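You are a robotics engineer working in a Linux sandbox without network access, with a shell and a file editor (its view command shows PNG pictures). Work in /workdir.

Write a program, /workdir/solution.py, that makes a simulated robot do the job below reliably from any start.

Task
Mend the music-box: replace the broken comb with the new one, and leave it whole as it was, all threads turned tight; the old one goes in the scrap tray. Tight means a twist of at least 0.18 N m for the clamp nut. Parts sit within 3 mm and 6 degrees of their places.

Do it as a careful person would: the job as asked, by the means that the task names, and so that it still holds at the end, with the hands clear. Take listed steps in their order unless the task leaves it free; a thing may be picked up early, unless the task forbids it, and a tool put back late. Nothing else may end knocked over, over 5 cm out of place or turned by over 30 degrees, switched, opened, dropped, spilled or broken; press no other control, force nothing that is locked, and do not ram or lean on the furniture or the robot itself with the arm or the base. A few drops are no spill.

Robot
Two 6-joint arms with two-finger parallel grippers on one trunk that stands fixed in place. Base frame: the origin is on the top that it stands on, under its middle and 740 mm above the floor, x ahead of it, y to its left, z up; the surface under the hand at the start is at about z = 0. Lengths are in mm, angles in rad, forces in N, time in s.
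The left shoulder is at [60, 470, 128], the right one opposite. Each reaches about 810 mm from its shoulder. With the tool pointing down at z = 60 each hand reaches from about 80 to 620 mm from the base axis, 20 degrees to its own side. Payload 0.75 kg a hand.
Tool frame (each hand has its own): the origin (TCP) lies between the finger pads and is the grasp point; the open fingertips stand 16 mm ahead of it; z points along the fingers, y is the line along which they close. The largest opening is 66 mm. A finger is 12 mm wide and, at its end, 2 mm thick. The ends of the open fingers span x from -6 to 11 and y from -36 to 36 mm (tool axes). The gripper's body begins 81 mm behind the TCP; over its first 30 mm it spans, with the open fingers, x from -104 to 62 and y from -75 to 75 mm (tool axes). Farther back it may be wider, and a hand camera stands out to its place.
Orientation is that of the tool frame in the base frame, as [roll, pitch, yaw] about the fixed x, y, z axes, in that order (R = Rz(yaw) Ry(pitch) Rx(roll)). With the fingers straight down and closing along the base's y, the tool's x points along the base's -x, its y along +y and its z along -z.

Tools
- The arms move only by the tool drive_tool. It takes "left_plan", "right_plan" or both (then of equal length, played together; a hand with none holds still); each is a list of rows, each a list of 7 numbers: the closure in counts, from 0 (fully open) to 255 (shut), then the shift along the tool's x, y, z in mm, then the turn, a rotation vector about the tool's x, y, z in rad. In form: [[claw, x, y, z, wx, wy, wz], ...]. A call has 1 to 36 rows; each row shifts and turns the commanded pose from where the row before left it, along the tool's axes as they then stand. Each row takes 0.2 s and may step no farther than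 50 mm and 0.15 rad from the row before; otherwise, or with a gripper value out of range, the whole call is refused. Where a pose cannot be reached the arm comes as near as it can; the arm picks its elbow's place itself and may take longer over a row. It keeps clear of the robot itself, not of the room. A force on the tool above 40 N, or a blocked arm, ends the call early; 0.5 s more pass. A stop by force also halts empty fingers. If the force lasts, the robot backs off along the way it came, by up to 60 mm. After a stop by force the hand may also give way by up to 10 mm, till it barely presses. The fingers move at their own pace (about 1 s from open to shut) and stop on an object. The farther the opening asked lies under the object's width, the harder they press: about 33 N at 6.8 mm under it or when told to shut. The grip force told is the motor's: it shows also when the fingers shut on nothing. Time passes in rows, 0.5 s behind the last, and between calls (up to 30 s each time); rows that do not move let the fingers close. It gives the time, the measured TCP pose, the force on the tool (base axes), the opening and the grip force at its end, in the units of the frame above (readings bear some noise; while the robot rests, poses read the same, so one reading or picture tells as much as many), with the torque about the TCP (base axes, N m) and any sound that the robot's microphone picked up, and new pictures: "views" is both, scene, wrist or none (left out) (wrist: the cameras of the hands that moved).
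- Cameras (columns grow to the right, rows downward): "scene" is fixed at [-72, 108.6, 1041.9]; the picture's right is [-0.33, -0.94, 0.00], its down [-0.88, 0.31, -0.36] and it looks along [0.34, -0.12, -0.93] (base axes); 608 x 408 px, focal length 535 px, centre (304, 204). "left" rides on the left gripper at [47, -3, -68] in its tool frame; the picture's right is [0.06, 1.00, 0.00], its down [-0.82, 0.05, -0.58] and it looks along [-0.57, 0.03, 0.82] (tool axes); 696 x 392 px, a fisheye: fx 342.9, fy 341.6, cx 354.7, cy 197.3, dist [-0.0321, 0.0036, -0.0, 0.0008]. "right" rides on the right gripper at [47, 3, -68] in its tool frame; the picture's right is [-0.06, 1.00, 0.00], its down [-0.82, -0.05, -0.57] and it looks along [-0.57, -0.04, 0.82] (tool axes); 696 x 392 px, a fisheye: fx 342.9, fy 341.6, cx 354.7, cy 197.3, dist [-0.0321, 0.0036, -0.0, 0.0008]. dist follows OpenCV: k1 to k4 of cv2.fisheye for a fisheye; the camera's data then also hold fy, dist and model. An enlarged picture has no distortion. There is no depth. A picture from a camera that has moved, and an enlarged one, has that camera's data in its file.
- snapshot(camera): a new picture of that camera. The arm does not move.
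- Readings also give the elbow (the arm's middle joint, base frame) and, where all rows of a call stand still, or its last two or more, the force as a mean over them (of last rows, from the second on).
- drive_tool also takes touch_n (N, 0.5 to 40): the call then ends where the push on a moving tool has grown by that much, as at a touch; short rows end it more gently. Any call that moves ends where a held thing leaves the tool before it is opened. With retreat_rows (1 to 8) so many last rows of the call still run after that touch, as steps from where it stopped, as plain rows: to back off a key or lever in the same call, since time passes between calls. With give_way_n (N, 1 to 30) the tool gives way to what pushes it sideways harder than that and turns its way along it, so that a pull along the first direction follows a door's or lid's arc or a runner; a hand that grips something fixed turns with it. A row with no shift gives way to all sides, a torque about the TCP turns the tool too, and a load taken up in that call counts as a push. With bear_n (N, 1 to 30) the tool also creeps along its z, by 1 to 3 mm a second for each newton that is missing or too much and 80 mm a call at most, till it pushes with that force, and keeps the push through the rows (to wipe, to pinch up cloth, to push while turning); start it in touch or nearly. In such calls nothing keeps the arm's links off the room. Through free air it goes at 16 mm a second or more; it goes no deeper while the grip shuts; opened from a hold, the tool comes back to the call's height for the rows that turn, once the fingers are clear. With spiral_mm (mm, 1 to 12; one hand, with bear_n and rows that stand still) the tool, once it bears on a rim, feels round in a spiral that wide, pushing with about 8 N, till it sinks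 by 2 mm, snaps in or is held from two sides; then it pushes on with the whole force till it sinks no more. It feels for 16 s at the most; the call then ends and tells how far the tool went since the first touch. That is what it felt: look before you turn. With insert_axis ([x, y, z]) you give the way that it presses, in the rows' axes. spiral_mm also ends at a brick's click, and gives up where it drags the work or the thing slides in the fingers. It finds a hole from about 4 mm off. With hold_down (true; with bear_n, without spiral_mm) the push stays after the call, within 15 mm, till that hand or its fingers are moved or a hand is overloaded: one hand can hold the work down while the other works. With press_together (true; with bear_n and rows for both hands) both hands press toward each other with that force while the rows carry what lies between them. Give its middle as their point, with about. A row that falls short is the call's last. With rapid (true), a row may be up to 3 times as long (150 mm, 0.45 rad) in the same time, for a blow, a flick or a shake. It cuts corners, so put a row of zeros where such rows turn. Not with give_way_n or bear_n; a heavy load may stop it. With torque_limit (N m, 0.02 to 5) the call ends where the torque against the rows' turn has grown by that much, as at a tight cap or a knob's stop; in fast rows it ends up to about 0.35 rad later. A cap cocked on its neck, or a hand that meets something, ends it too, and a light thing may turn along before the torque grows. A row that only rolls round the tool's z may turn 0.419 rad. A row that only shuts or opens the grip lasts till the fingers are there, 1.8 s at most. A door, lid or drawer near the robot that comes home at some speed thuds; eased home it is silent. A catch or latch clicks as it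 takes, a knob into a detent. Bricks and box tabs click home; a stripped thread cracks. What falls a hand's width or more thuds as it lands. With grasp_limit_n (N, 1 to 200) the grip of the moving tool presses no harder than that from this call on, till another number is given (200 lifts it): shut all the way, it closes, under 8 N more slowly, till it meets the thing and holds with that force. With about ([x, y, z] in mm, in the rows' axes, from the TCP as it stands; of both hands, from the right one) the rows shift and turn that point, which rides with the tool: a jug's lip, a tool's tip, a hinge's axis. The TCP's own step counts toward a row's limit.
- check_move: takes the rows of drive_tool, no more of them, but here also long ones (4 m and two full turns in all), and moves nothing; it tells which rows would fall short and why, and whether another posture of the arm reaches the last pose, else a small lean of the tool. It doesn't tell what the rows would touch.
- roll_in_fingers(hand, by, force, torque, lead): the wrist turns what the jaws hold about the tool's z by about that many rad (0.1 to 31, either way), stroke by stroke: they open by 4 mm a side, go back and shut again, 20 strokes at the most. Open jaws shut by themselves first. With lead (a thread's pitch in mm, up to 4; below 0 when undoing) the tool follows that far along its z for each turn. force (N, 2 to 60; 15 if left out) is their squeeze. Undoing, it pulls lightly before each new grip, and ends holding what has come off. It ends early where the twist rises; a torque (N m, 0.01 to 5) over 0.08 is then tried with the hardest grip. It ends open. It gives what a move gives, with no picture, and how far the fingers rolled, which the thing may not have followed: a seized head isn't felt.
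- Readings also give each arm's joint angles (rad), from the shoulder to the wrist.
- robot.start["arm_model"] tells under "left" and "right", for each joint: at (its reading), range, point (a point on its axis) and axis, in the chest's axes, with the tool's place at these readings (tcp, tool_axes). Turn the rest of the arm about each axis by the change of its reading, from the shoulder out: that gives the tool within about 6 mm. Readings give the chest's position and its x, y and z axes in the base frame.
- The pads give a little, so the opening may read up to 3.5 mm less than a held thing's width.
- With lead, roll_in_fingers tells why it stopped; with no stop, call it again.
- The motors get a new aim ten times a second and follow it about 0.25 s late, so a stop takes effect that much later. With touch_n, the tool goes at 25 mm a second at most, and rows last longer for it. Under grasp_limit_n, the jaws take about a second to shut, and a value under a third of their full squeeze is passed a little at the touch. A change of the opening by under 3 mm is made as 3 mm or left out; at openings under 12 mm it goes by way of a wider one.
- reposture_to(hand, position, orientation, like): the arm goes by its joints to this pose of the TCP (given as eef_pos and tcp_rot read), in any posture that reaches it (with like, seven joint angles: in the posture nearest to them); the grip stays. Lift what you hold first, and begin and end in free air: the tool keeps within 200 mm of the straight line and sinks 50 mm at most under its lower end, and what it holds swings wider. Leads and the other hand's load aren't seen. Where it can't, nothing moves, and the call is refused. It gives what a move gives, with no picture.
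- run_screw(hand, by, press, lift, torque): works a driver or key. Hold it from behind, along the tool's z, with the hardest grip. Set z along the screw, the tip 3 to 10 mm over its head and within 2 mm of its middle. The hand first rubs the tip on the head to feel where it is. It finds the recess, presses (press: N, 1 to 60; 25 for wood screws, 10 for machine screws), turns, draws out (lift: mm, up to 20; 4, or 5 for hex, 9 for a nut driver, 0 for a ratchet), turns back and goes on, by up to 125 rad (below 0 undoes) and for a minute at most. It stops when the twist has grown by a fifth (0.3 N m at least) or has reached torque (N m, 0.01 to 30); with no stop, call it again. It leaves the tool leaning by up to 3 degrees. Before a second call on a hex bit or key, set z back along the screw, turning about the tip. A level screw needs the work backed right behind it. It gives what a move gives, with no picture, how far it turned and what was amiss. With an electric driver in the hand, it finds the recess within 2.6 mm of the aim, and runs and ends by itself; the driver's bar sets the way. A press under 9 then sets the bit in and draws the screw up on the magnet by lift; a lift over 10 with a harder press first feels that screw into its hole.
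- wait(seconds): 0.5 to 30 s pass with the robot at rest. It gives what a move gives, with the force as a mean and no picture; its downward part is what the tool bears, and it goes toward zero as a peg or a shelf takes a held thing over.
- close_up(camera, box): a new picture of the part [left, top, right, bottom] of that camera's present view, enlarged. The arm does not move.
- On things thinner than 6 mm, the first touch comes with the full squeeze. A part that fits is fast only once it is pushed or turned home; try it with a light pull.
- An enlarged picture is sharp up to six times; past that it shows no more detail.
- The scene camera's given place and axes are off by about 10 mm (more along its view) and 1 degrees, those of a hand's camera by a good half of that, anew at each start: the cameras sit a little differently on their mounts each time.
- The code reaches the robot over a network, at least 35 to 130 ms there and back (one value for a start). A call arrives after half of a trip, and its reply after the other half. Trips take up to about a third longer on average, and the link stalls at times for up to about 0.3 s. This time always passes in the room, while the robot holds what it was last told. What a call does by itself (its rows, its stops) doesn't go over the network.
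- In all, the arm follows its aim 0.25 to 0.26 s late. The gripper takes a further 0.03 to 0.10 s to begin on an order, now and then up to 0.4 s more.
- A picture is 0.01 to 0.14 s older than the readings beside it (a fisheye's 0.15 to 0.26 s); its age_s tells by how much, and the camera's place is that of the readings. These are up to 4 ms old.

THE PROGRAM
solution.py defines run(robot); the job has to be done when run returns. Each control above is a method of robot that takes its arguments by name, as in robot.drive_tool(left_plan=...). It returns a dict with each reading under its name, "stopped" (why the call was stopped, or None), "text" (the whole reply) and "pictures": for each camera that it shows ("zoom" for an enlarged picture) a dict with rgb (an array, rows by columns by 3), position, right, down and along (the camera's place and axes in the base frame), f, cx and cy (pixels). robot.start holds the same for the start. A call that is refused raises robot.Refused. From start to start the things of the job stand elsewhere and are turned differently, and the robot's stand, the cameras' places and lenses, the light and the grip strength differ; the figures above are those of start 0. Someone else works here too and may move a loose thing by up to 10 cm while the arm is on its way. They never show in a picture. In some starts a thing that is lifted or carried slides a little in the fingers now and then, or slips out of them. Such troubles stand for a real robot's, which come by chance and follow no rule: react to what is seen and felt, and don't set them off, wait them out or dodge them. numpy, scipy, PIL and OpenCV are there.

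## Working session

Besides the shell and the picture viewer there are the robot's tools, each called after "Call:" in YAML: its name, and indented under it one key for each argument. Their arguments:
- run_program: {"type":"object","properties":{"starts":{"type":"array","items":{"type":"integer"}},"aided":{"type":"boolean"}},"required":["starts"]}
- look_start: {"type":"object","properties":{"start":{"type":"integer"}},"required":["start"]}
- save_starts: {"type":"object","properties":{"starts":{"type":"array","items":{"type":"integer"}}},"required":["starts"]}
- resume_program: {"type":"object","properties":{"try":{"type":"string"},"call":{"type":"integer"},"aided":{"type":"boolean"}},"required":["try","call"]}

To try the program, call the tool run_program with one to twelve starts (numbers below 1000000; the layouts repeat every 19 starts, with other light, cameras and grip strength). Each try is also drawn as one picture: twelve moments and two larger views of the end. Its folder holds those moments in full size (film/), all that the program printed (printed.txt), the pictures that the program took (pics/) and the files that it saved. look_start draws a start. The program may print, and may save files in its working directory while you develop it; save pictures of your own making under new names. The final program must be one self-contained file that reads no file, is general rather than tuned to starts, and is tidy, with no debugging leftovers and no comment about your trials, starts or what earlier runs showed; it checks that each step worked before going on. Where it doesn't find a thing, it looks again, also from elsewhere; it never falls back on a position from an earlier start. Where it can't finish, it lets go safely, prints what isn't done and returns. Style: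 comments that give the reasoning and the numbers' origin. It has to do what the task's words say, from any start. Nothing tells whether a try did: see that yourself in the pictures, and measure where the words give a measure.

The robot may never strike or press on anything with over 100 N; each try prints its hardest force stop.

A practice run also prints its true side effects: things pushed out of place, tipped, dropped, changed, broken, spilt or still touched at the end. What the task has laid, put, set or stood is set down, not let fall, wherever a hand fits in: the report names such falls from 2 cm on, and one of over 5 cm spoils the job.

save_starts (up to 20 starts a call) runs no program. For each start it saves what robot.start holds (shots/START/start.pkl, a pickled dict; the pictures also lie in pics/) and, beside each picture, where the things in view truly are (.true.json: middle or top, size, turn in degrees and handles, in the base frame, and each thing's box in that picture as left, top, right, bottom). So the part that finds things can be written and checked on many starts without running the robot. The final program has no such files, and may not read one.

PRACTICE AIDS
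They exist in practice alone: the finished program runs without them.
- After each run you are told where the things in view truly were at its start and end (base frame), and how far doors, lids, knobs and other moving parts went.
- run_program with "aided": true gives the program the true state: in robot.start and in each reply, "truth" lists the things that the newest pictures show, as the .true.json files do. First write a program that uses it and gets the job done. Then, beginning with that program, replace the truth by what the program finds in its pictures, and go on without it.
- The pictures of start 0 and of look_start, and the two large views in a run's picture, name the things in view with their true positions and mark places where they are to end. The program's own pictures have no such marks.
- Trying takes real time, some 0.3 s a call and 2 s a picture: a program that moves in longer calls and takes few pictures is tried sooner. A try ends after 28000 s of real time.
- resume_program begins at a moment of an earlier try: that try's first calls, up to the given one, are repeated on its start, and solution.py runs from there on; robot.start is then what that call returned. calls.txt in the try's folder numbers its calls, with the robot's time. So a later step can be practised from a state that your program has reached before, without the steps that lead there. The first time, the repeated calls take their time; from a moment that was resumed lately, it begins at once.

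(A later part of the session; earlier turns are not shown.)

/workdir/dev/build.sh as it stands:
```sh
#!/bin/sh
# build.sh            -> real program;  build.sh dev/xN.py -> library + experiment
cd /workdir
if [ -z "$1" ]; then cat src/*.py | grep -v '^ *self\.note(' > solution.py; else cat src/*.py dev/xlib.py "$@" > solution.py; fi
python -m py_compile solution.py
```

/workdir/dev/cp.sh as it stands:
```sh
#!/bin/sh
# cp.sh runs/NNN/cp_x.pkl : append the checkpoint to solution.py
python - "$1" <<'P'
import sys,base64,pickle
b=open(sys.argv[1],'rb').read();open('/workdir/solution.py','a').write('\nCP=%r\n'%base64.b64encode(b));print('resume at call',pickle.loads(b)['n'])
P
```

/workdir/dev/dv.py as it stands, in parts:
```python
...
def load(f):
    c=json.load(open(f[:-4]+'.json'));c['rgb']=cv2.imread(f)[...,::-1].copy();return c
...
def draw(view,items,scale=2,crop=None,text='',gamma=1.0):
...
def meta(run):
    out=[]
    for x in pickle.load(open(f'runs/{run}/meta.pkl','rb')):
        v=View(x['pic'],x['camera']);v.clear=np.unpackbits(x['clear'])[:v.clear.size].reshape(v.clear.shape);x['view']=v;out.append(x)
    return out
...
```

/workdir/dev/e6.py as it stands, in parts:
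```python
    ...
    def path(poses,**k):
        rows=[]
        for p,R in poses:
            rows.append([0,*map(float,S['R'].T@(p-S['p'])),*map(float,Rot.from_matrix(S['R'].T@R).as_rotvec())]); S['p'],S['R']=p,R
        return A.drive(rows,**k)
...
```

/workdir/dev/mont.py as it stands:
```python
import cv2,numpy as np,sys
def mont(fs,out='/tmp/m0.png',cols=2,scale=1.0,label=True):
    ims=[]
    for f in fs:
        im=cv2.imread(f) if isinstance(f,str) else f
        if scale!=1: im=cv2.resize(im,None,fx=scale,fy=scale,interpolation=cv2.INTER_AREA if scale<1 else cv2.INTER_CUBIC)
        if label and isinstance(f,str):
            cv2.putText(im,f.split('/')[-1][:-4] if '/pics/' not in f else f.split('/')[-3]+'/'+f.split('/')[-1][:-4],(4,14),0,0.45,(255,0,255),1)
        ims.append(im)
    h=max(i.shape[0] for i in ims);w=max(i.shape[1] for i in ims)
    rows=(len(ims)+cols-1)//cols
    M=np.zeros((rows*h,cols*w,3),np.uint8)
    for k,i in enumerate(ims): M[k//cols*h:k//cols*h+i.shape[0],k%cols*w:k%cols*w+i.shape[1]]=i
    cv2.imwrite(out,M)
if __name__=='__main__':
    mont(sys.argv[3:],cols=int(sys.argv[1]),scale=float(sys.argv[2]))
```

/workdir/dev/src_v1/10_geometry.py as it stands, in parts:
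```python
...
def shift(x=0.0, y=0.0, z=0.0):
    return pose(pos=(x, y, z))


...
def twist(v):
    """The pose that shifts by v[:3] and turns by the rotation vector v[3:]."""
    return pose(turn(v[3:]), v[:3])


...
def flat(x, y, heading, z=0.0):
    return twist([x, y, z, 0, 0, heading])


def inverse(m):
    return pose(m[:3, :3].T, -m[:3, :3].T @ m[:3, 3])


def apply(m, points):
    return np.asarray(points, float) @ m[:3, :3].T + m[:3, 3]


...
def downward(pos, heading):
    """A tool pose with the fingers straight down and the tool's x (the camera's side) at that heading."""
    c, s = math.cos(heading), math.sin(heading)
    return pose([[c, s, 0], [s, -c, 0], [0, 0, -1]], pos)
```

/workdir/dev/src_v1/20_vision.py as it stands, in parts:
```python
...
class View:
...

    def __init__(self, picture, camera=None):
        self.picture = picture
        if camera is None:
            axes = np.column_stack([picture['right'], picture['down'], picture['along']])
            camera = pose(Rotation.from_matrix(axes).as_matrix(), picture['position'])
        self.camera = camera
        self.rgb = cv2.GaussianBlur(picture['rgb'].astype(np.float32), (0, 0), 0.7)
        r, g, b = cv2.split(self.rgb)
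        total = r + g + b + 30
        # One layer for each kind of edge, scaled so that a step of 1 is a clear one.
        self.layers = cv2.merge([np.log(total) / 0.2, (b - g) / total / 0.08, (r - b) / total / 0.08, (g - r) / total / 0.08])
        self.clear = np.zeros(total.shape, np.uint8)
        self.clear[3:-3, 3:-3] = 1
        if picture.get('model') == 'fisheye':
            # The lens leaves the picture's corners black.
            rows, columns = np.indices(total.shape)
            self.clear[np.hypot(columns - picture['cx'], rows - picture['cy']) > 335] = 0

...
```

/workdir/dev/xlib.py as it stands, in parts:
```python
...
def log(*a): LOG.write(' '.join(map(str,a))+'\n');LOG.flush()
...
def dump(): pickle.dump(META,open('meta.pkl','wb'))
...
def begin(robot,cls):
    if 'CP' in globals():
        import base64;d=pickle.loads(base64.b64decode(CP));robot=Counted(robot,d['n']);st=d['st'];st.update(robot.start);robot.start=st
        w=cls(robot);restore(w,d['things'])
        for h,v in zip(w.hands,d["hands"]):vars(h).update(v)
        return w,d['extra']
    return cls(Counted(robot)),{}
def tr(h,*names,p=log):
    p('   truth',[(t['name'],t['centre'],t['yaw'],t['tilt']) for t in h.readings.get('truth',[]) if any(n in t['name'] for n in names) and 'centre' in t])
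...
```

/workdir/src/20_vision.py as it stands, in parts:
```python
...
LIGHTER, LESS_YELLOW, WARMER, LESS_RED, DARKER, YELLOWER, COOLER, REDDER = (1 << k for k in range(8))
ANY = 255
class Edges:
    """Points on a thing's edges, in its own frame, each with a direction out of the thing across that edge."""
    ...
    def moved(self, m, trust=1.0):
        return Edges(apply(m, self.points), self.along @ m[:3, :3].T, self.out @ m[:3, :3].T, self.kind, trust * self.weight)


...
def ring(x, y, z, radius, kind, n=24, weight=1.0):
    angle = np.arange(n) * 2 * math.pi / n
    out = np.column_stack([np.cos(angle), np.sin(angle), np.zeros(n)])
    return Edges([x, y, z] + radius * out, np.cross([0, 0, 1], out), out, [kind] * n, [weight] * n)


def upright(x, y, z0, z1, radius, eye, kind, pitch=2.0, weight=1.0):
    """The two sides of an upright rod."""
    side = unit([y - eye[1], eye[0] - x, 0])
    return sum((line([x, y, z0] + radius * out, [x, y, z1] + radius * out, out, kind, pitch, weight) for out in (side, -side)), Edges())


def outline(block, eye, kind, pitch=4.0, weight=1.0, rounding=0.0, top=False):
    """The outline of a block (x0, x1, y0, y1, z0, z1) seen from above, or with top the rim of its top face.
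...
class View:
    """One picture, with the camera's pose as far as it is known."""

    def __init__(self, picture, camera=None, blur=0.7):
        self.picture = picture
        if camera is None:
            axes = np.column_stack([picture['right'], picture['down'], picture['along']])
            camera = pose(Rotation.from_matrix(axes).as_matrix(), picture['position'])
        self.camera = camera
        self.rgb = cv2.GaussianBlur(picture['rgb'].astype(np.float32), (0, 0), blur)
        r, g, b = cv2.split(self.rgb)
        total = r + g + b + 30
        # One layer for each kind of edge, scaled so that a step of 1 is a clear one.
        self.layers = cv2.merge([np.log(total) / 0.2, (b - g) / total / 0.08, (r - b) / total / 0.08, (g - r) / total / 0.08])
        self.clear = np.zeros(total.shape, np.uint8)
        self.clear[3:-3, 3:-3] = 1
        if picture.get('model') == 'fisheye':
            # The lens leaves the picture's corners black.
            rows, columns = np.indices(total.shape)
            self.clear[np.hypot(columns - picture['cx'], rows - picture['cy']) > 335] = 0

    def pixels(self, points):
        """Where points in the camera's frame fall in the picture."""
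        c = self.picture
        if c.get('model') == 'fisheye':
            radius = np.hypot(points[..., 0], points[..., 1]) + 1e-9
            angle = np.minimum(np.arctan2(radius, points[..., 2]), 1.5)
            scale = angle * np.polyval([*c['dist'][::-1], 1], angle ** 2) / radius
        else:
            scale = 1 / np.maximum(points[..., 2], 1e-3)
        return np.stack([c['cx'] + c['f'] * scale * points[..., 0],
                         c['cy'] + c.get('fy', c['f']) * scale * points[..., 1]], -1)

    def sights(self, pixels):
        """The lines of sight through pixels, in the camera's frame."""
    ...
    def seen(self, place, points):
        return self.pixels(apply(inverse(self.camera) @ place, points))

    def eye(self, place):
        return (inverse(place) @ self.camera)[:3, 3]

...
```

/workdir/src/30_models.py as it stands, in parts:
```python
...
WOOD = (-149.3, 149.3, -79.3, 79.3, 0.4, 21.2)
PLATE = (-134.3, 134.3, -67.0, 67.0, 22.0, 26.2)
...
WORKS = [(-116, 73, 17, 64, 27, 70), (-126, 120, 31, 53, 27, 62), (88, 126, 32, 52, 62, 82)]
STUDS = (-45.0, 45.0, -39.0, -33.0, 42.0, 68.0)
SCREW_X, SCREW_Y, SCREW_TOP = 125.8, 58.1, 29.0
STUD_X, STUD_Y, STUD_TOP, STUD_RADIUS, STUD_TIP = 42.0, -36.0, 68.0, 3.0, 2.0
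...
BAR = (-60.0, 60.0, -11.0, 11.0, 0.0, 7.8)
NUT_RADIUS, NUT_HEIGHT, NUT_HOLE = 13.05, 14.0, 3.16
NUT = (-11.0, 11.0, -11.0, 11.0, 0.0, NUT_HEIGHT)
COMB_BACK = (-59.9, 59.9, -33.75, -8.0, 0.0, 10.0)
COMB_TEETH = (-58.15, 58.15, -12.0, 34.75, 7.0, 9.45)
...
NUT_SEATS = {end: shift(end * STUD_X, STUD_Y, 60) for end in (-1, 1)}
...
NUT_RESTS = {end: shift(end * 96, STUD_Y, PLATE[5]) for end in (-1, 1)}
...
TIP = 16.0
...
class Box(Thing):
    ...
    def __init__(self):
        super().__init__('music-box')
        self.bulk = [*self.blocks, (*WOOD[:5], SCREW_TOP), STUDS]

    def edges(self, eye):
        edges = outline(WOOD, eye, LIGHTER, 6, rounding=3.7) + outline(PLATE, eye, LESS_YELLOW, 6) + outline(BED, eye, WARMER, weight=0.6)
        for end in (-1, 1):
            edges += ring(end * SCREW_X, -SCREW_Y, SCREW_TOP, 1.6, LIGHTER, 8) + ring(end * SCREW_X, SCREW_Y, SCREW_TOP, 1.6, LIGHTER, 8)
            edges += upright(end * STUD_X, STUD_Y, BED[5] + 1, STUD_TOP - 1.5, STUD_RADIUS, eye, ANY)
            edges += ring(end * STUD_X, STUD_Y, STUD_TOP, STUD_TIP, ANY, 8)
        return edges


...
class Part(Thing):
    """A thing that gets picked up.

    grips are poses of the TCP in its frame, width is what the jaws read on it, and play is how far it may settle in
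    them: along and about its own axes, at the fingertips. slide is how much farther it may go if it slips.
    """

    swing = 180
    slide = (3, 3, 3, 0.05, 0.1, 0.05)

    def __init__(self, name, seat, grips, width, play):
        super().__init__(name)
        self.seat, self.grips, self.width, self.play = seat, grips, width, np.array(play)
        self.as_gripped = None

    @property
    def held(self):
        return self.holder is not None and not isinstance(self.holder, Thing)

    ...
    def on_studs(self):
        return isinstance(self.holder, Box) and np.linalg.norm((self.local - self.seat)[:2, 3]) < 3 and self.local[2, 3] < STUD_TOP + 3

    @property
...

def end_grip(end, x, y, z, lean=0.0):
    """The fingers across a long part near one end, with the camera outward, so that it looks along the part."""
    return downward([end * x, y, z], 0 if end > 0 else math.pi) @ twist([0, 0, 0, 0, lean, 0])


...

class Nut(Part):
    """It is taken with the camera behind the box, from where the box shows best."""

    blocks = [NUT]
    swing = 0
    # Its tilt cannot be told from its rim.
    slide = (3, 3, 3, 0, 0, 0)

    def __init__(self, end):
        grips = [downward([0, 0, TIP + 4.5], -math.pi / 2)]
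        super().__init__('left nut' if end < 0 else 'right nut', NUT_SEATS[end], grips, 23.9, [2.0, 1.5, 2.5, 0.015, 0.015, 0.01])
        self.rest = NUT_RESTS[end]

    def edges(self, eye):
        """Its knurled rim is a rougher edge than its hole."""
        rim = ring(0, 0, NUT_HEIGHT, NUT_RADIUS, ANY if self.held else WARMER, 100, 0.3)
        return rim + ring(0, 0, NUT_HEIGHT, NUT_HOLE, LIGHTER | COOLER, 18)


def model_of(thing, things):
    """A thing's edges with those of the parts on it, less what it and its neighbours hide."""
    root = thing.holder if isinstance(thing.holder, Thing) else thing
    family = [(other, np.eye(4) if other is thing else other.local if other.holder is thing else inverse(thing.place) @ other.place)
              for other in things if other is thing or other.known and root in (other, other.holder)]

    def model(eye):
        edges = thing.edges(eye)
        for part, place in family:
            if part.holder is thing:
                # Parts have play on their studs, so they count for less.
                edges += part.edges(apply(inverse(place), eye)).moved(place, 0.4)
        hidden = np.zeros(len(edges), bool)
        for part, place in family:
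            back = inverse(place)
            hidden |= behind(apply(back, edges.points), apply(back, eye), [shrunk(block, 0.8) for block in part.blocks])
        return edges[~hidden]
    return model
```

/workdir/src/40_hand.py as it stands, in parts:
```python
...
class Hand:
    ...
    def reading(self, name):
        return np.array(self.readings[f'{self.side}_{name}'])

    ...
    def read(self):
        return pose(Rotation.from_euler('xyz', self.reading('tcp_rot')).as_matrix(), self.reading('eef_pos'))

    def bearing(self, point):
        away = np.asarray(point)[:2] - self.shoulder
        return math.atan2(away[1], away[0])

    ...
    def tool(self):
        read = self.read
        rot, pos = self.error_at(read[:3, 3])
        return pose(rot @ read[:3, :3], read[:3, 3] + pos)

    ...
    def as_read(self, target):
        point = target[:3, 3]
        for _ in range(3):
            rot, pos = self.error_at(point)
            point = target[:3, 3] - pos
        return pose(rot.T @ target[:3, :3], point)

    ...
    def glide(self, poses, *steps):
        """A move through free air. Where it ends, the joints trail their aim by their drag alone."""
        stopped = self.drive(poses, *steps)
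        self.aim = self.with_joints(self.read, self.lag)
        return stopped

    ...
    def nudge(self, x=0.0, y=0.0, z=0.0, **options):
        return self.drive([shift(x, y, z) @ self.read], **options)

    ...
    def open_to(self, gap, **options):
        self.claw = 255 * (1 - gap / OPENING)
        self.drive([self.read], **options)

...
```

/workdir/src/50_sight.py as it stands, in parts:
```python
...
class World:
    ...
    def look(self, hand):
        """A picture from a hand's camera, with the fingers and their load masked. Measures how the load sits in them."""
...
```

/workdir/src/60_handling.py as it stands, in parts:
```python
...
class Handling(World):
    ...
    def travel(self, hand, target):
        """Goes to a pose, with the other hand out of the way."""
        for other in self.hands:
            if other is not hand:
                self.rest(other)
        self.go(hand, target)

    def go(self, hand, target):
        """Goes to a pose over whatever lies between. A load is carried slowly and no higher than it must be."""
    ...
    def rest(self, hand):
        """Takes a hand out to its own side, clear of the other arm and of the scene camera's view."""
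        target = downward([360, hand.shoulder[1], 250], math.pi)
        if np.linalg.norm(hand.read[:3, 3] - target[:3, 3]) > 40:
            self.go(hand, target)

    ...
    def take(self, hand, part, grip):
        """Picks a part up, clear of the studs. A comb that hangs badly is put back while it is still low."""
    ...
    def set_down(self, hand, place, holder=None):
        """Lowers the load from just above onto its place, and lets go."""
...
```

```bash
cd /workdir
cat > dev/x19.py <<'P'
import traceback
def run(robot):
    w,X=begin(robot,Job);nut=w.nuts[1];h=w.right
    try:
        w.take(h,nut,nut.grips[0])
        at=np.array([330,-330,0]);hd=h.bearing(at)+math.pi/2
        w.travel(h,downward([330,-330,60],hd));w.set_down(h,flat(330,-330,0));tr(h,'nut',p=print)
        h.open_to(66)
        def P(z,pitch,back=0): return downward([330,-330,z],hd)@twist([0,0,0,0,math.radians(pitch),0])@shift(0,0,-back)
        def zoom():
            v=h.look();c=v.seen(np.eye(4),np.array([[330,-330,7.]]))[0];print('nut px',c,h.reading('joint angles'))
            robot.close_up(camera='right',box=[int(c[0]-100),int(max(0,c[1]-70)),int(c[0]+100),int(min(390,c[1]+70))])
        for pitch in(0,35,-35,-48):
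            h.glide([h.as_read(P(30,pitch,20))]);zoom()
        h.glide([h.as_read(P(100,0))])
        l=w.left;w.go(l,downward([330,-20,200],math.pi/2));l.glide([l.as_read(downward([330,-60,150],math.pi/2)@twist([0,0,0,0,-.7,0]))])
        h.glide([h.as_read(downward([330,-330,60],math.pi))]);l.look();l.glide([l.as_read(downward([330,-20,200],math.pi/2))]);w.rest(l)
        for pitch in(0,40,48,56,-50,-58,-66):
            p=shift(-50,-25)@P(70,pitch);h.glide([h.as_read(p)])
            for _ in range(3):
                s=h.nudge(z=-(h.tool[2,3]+5),step=2,touch_n=7)
                print(pitch,'z',h.tool[2,3].round(1),'true pitch',np.degrees(math.acos(-h.tool[2,2])).round(1),h.reading('force'),h.reading('wrist_torque'),bool(s))
                if h.reading('force')[2]>2 : break
            h.nudge(z=40)
    except Exception as e: print('CRASH',repr(e));log(traceback.format_exc())
    finally: dump()
P
sh dev/build.sh dev/x19.py; sh dev/cp.sh runs/029_start12/cp_7.pkl
```

```text
resume at call 383
```

Call:
resume_program:
  try: "029_start12"
  call: 383
  aided: true

```text
start 12: the program ran to its end; ended at 742 s after 89 calls; force stops 0; side effects: none; picture: runs/033_start12/film.png
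truly, at the start (base frame, mm): musical box middle [213.0, -53.0, 40.0], turned -124.0 degrees; new comb middle [338.0, -339.0, 5.0], turned -47.0 degrees; clamp bar middle [183.0, -33.0, 56.0], turned -124.0 degrees; clamp nut middle [206.0, 2.0, 67.0], turned -124.0 degrees; clamp nut middle [159.0, -68.0, 67.0], turned -124.0 degrees; broken comb middle [200.0, -45.0, 47.0], turned -124.0 degrees; scrap tray inside top [354.0, 283.0, 4.0], turned -86.0 degrees; scrap tray middle [354.0, 283.0, 13.0], turned -86.0 degrees; leaflet middle [616.0, 15.0, 133.0], turned -97.0 degrees
truly, at the end (base frame, mm): musical box middle [210.0, -42.0, 40.0], turned -123.0 degrees; new comb middle [198.0, -34.0, 47.0], turned -123.0 degrees; clamp bar middle [179.0, -22.0, 56.0], turned -123.0 degrees; clamp nut middle [232.0, 57.0, 33.0], turned -101.0 degrees; clamp nut middle [333.0, -320.0, 7.0], turned 159.0 degrees; broken comb middle [364.0, 278.0, 9.0], turned -85.0 degrees; scrap tray inside top [354.0, 283.0, 4.0], turned -86.0 degrees; scrap tray middle [354.0, 283.0, 13.0], turned -86.0 degrees
   truth [('clamp nut', [232.0, 57.0, 33.0], -101.0, 0), ('clamp nut', [330.0, -323.0, 7.0], 160.0, 0)]
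nut px [341.78 131.36] [ 0.5   0.02  0.    2.18 -0.04  0.96  1.57]
nut px [344.08 180.41] [0.12 0.16 0.   2.13 0.56 1.16 0.87]
nut px [342.19  96.63] [ 0.88  0.18  0.    2.15 -0.65  1.18  2.3 ]
nut px [337.42  96.46] [ 0.99  0.31  0.    2.11 -0.77  1.32  2.47]
0 z 17.9 true pitch 0.2 [4.1 2.3 0.2] [ 0.11 -0.33  0.05] True
0 z 17.8 true pitch 0.3 [ 1.3  0.9 -1.4] [ 0.27 -0.32 -0.04] True
0 z 17.7 true pitch 0.4 [4.  1.7 0.6] [ 0.15 -0.28  0.06] True
40 z 13.9 true pitch 40.3 [ 0.7 -0.8 -1.9] [-0.06 -0.1  -0.02] True
40 z 13.7 true pitch 40.3 [ 1.9  1.  -1.6] [-0.05 -0.23 -0.07] True
40 z 13.7 true pitch 40.3 [ 0.4  0.3 -1.2] [-0.01 -0.22 -0.16] True
48 z 13.0 true pitch 47.7 [-1.4  0.1  0.9] [-0.09 -0.24 -0.08] True
48 z 12.8 true pitch 47.6 [ 1.7 -0.4 -0.7] [-0.04 -0.29 -0.15] True
48 z 12.6 true pitch 47.6 [ 4.4 -0.8 -0.2] [-0.03 -0.12 -0.03] True
56 z 27.1 true pitch 55.3 [-0.3  0.7 -0.4] [-0.36 -0.38 -0.14] True
56 z 27.1 true pitch 55.3 [-0.3  1.   0.1] [-0.46 -0.41 -0.12] True
56 z 26.9 true pitch 55.2 [ 2.   0.9 -0.5] [-0.65 -0.51 -0.12] True
-50 z 23.4 true pitch 50.8 [ 0.1  2.4 -1.2] [0.15 0.07 0.14] True
-50 z 23.4 true pitch 50.9 [0.6 1.6 0.8] [ 0.18  0.18 -0.02] True
-50 z 23.4 true pitch 50.9 [-0.4 -0.6  0.4] [0.18 0.09 0.16] True
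-58 z 22.6 true pitch 57.6 [ 1.1 -0.2 -2.3] [0.2  0.05 0.18] True
-58 z 22.5 true pitch 57.7 [ 1.3  2.7 -2.1] [0.15 0.15 0.07] True
-58 z 22.5 true pitch 57.7 [-0.5  2.6  1.2] [0.09 0.14 0.04] True
-66 z 28.5 true pitch 65.5 [-1.4 -2.5  3. ] [0.57 0.29 0.14] True
```

```bash
cd /workdir; ls runs/033_start12/pics | grep png | tail -12; python - <<'P'
import glob,sys
sys.path.insert(0,'dev')
from mont import mont
f=sorted(glob.glob('runs/033_start12/pics/*.png'));z=[x for x in f if 'zoom' in x]
r=[x for x in f if 'right' in x and 'zoom' not in x][-4:]
mont(z+[r[1],r[3]],cols=3,scale=.8)
P
```

```text
449_right.png
453_right.png
456_right.png
466_right.png
467_zoom.png
471_right.png
472_zoom.png
475_right.png
476_zoom.png
479_right.png
480_zoom.png
486_left.png
```

View /tmp/m0.png

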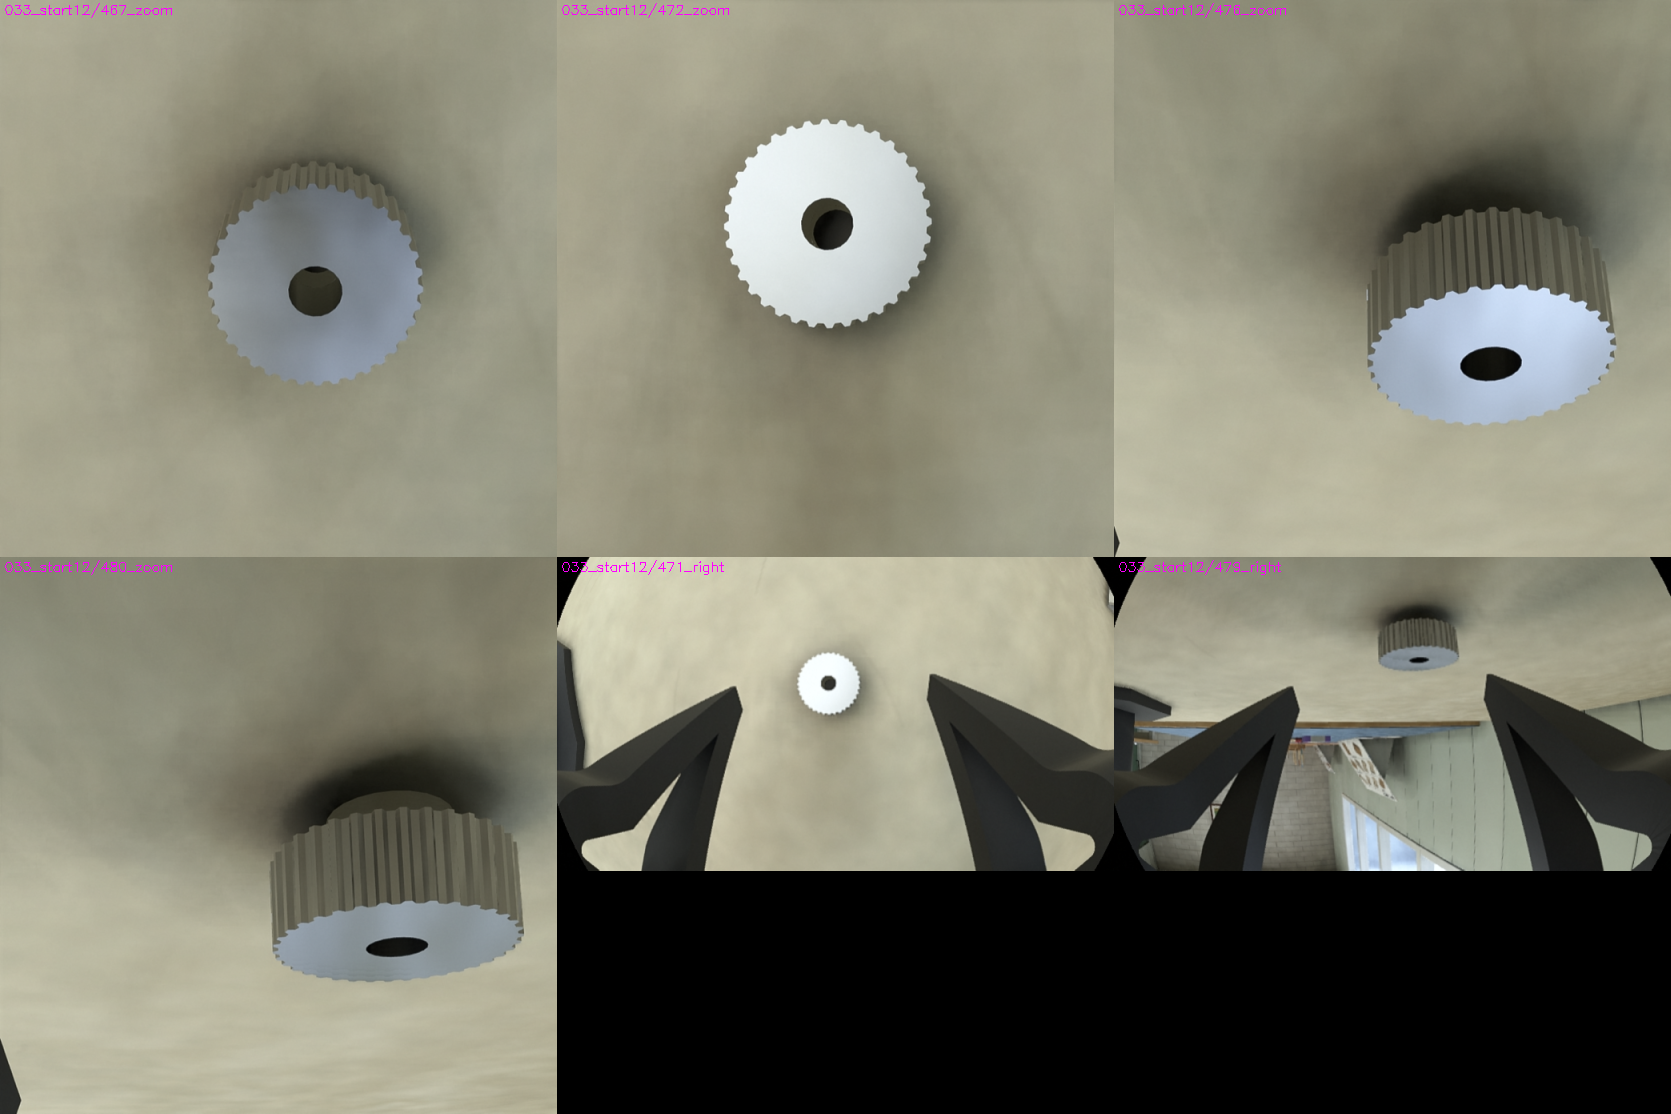

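```bash
cd /workdir
for k in 9 11; do grep -nE "slipped|fallen|truth" runs/029_start$k/log.txt | awk '/slipped/{p=1} p' | head -7 | cut -c1-200; done
```

```text
79:!!!! Trouble: the right nut has slipped out of the right hand.
81:  #16 t=275 fallen r right nut 0.64 n=48 [ 310.4 -138.8   20.2   -1.7   -0.6   55. ]
82:   truth [('clamp nut', [188.0, 2.0, 33.0], -11.0, 0), ('clamp nut', [306.0, -144.0, 33.0], -27.0, 180)]
83:   truth [('musical box', [277.0, -53.0, 40.0], -51.0, 0), ('new comb', [224.0, -317.0, 5.0], -101.0, 0), ('clamp bar', [249.0, -76.0, 56.0], -51.0, 0), ('clamp nut', [188.0, 2.0, 33.0], -11.0, 0),
101:   truth [('musical box', [277.0, -53.0, 40.0], -51.0, 0), ('new comb', [224.0, -317.0, 5.0], -101.0, 0), ('clamp bar', [176.0, -158.0, 4.0], -54.0, 0), ('clamp nut', [188.0, 2.0, 33.0], -11.0, 0)
134:   truth [('musical box', [277.0, -53.0, 40.0], -51.0, 0), ('new comb', [224.0, -317.0, 5.0], -101.0, 0), ('clamp bar', [176.0, -158.0, 4.0], -54.0, 0), ('clamp nut', [188.0, 2.0, 33.0], -11.0, 0)
200:   truth [('musical box', [277.0, -53.0, 40.0], -51.0, 0), ('new comb', [266.0, -63.0, 47.0], -51.0, 0), ('clamp bar', [176.0, -158.0, 4.0], -54.0, 0), ('clamp nut', [188.0, 2.0, 33.0], -11.0, 0),
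297:!!!! Trouble: the left nut has slipped out of the left hand.
299:  #97 t=797 fallen l left nut 0.54 n=39 [261.7  40.2  43.8 -12.8   6.8 -46.6]
300:   truth [('clamp nut', [270.0, 47.0, 59.0], 112.0, 180), ('clamp nut', [293.0, -45.0, 67.0], -23.0, 0)]
302:  #98 t=800 fallen l left nut 0.45 n=33 [258.6  39.1  52.3 -10.7   8.6 -46.8]
303:   truth [('clamp nut', [270.0, 47.0, 59.0], 112.0, 180), ('clamp nut', [293.0, -45.0, 67.0], -23.0, 0)]
305:  #99 t=803 fallen l left nut 0.40 n=29 [273.5  51.7  24.6  -5.6   1.  -46.8]
306:   truth [('clamp nut', [270.0, 47.0, 59.0], 112.0, 180), ('clamp nut', [293.0, -45.0, 67.0], -23.0, 0)]
```

```bash
cd /workdir; python - <<'P'
exec(open('dev/dv.py').read())
ims=[]
for run,idx,c in (('029_start9',[16],[306,-144,33]),('029_start11',[97,98,99],[270,47,59])):
    M=meta(run)
    for i in idx:
        x=M[i];v=x['view'];ims.append(draw(v,[],1.0,text=f'{run} {i}'))
        q=[p for k,p,_ in x['fits'] if k>=5][0];u=v.seen(q,np.array([[0,0,14.]]))[0]
        ims.append(cv2.resize(x['pic']['rgb'][max(0,int(u[1])-45):int(u[1])+45,int(u[0])-80:int(u[0])+80,::-1],None,fx=4.35,fy=4.35,interpolation=cv2.INTER_CUBIC))
mont(ims[:6],cols=2)
# hub size from the zooms
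V=[View(load(f'runs/033_start12/pics/{n}_zoom.png')) for n in(476,480)]
for v,face,low,hub in ((V[1],[(273,948),(524,932),(397,946)],(400,808),[(327,818),(400,791),(455,808)]),):
    px=lambda p:np.array([p[0],p[1]-557])/.8
    s=v.sights(np.array([px(p) for p in face]));D=26.4/np.linalg.norm(s[0]-s[1]);print('dist',D,'px/mm',v.picture['f']/D)
P
```

```text
dist 90.68211286598518 px/mm 11.444373837359919
```

View /tmp/m0.png

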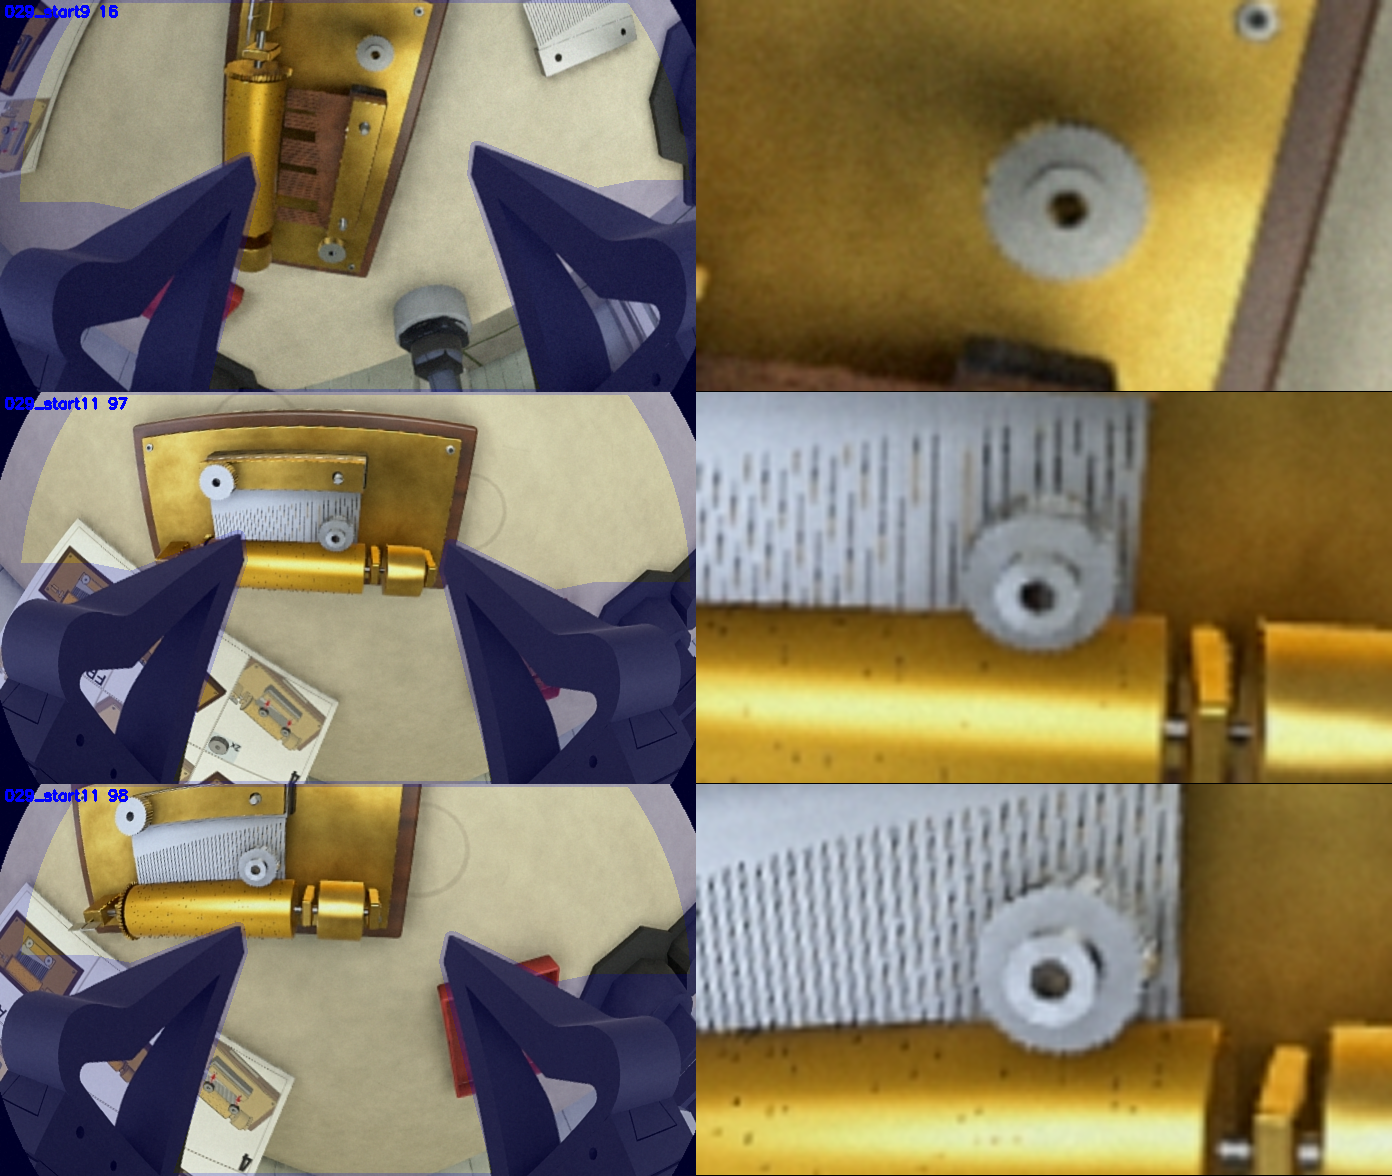

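```bash
cd /workdir; cp -r src dev/src_v2
python - <<'P'
def rep(f,a,b):
    s=open(f).read();assert s.count(a)==1,(f,a,s.count(a));open(f,'w').write(s.replace(a,b))
def cut(f,a,b,new):
    s=open(f).read();i=s.index(a);j=s.index(b,i) if b else len(s);open(f,'w').write(s[:i]+new+s[j:])
V='src/20_vision.py'
rep(V,"def __init__(self, picture, camera=None, blur=0.7):","def __init__(self, picture, camera=None):")
cut(V,"        self.rgb = cv2.GaussianBlur","        self.clear[3:-3","""        self.smooth(0.7)
        self.clear = np.zeros(self.rgb.shape[:2], np.uint8)
""")
rep(V,"np.indices(total.shape)","np.indices(self.clear.shape)")
rep(V,"    def pixels(self, points):","""    def smooth(self, blur):
        self.rgb = cv2.GaussianBlur(self.picture['rgb'].astype(np.float32), (0, 0), blur)
        r, g, b = cv2.split(self.rgb)
        total = r + g + b + 30
        # One layer for each kind of edge, scaled so that a step of 1 is a clear one.
        self.layers = cv2.merge([np.log(total) / 0.2, (b - g) / total / 0.08, (r - b) / total / 0.08, (g - r) / total / 0.08])
        return self

    def pixels(self, points):""")
M='src/30_models.py'
rep(M,"STUDS = (-45.0, 45.0, -39.0, -33.0, 42.0, 68.0)\n","STUDS = [(-45.0, -39.0, -39.0, -33.0, 42.0, 68.0), (39.0, 45.0, -39.0, -33.0, 42.0, 68.0)]\n")
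rep(M,"[*self.blocks, (*WOOD[:5], SCREW_TOP), STUDS]","[*self.blocks, WOOD, PLATE, *STUDS]")
rep(M,"NUT = (-11.0, 11.0, -11.0, 11.0, 0.0, NUT_HEIGHT)\n","HUB_RADIUS, HUB_HEIGHT = 7.0, 4.0\n")
rep(M,"""def end_grip(end, x, y, z, lean=0.0):""","""def end_grip(end, x, y, z, lean=0.0):""")
rep(M,"""    slide = (3, 3, 3, 0.05, 0.1, 0.05)
""","""    slide = (3, 3, 3, 0.05, 0.1, 0.05)
    postures = (0,)
""")
rep(M,"""        self.as_gripped = None

""","""        self.as_gripped, self.posture = None, 0

    def lie(self, posture):
        self.posture = posture

    def holds(self):
        \"\"\"All the grips, each with its width, by which it can be got out of a tight spot.\"\"\"
        return [(grip, self.width) for grip in self.grips]

""")
rep(M,"""        return isinstance(self.holder, Box) and np.linalg.norm((self.local - self.seat)[:2, 3]) < 3 and self.local[2, 3] < STUD_TOP + 3
""","""        return (isinstance(self.holder, Box) and self.posture == 0
                and np.linalg.norm((self.local - self.seat)[:2, 3]) < 3 and self.local[2, 3] < STUD_TOP + 3)
""")
rep(M,"""    def edges(self, eye):
        return outline(BAR,""","""    def holds(self):
        return [(end_grip(end, x, 0, TIP + 2.0), self.width) for x in (26, 0, 48) for end in (-1, 1)]

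    def edges(self, eye):
        return outline(BAR,""")
cut(M,"class Nut(Part):","def model_of",'''class Nut(Part):
    """A knurled disc on a hub. It is taken with the camera behind the box, from where the box shows best.

    After a fall it may stand on its rim or lie on its face. These postures are one and two quarter turns about its
    frame's x. The frame itself stays level, under the disc's middle.
    """

    # Its tilt cannot be told from its rim.
    slide = (3, 3, 3, 0, 0, 0)
    postures = (0, 1, 2)
    # For each posture: the height of the disc's middle, and of the fingertips round it.
    middles, tips = (9.0, 12.6, 5.0), (4.5, 8.0, 2.5)
    across = 23.9

    def __init__(self, end):
        super().__init__('left nut' if end < 0 else 'right nut', NUT_SEATS[end], [], 0, [2.0, 1.5, 2.5, 0.015, 0.015, 0.01])
        self.rest = NUT_RESTS[end]
        self.lie(0)

    def lie(self, posture):
        self.posture, self.swing, self.width = posture, 180 * (posture == 1), self.across
        self.shape = twist([0, 0, self.middles[posture], -posture * math.pi / 2, 0, 0]) @ shift(z=-self.middles[0])
        self.blocks = self.bulk = [(-11, 11, -9, 5, 0, 2 * self.middles[1]) if posture == 1 else (-11, 11, -11, 11, 0, NUT_HEIGHT)]
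        self.grips = [self.grip_at(-math.pi / 2)]

    def grip_at(self, heading):
        return downward([0, 0, TIP + self.tips[self.posture]], heading)

    def holds(self):
        if self.posture != 1:
            return [(self.grip_at(heading), self.across) for heading in np.radians(range(-90, 270, 15))]
        return [(self.grip_at(end * math.pi / 2), self.across) for end in (-1, 1)] + [
            (shift(y=-2) @ self.grip_at(heading), NUT_HEIGHT - 1) for heading in (0, math.pi)]

    def edges(self, eye):
        """Its knurled rim is a rougher edge than its hole, and its wall mirrors what it stands on."""
        eye = apply(inverse(self.shape), eye)
        edges = Edges()
        for z, up, radius in ((NUT_HEIGHT, 1, NUT_RADIUS), (HUB_HEIGHT, -1, NUT_RADIUS), (0, -1, HUB_RADIUS)):
            rim = ring(0, 0, z, radius, WARMER if self.on_studs else ANY, int(7.7 * radius), 0.3)
            if (eye[2] - z) * up > 0:
                edges += rim
            elif self.posture == 1:
                edges += rim[((eye - rim.points) * rim.out).sum(1) > 0]
        if self.posture == 1:
            edges += upright(0, 0, HUB_HEIGHT, NUT_HEIGHT, NUT_RADIUS, eye, ANY, 1.0, 0.3)
        if abs(eye[2] - NUT_HEIGHT / 2) > 0.4 * np.linalg.norm(eye[:2]):
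            edges += ring(0, 0, NUT_HEIGHT * (eye[2] > 0), NUT_HOLE, LIGHTER | COOLER, 18)
        # The disc hides the hub from above, and the hub hides part of the disc from below.
        z, radius = (HUB_HEIGHT, NUT_RADIUS) if eye[2] > HUB_HEIGHT else (0, HUB_RADIUS)
        way = (z - edges.points[:, 2:]) / (eye[2] - edges.points[:, 2:])
        crossing = edges.points + way * (eye - edges.points)
        return edges[(way[:, 0] < 1e-6) | (np.linalg.norm(crossing[:, :2], axis=1) > radius)].moved(self.shape)


''')
rep(M,"""        for part, place in family:
            back = inverse(place)
""","""        for part, place in family:
            if isinstance(part, Nut) and thing in (part, part.holder) and part.posture:
                continue
            back = inverse(place)
""")
P
grep -n "NUT\b" src/*.py; grep -n "model_of" -A28 src/30_models.py | tail -26
```

```text
260:def model_of(thing, things):
261-    """A thing's edges with those of the parts on it, less what it and its neighbours hide."""
262-    root = thing.holder if isinstance(thing.holder, Thing) else thing
263-    family = [(other, np.eye(4) if other is thing else other.local if other.holder is thing else inverse(thing.place) @ other.place)
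264-              for other in things if other is thing or other.known and root in (other, other.holder)]
265-
266-    def model(eye):
267-        edges = thing.edges(eye)
268-        for part, place in family:
269-            if part.holder is thing:
270-                # Parts have play on their studs, so they count for less.
271-                edges += part.edges(apply(inverse(place), eye)).moved(place, 0.4)
272-        hidden = np.zeros(len(edges), bool)
273-        for part, place in family:
274-            if isinstance(part, Nut) and thing in (part, part.holder) and part.posture:
275-                continue
276-            back = inverse(place)
277-            hidden |= behind(apply(back, edges.points), apply(back, eye), [shrunk(block, 0.8) for block in part.blocks])
278-        return edges[~hidden]
279-    return model
```

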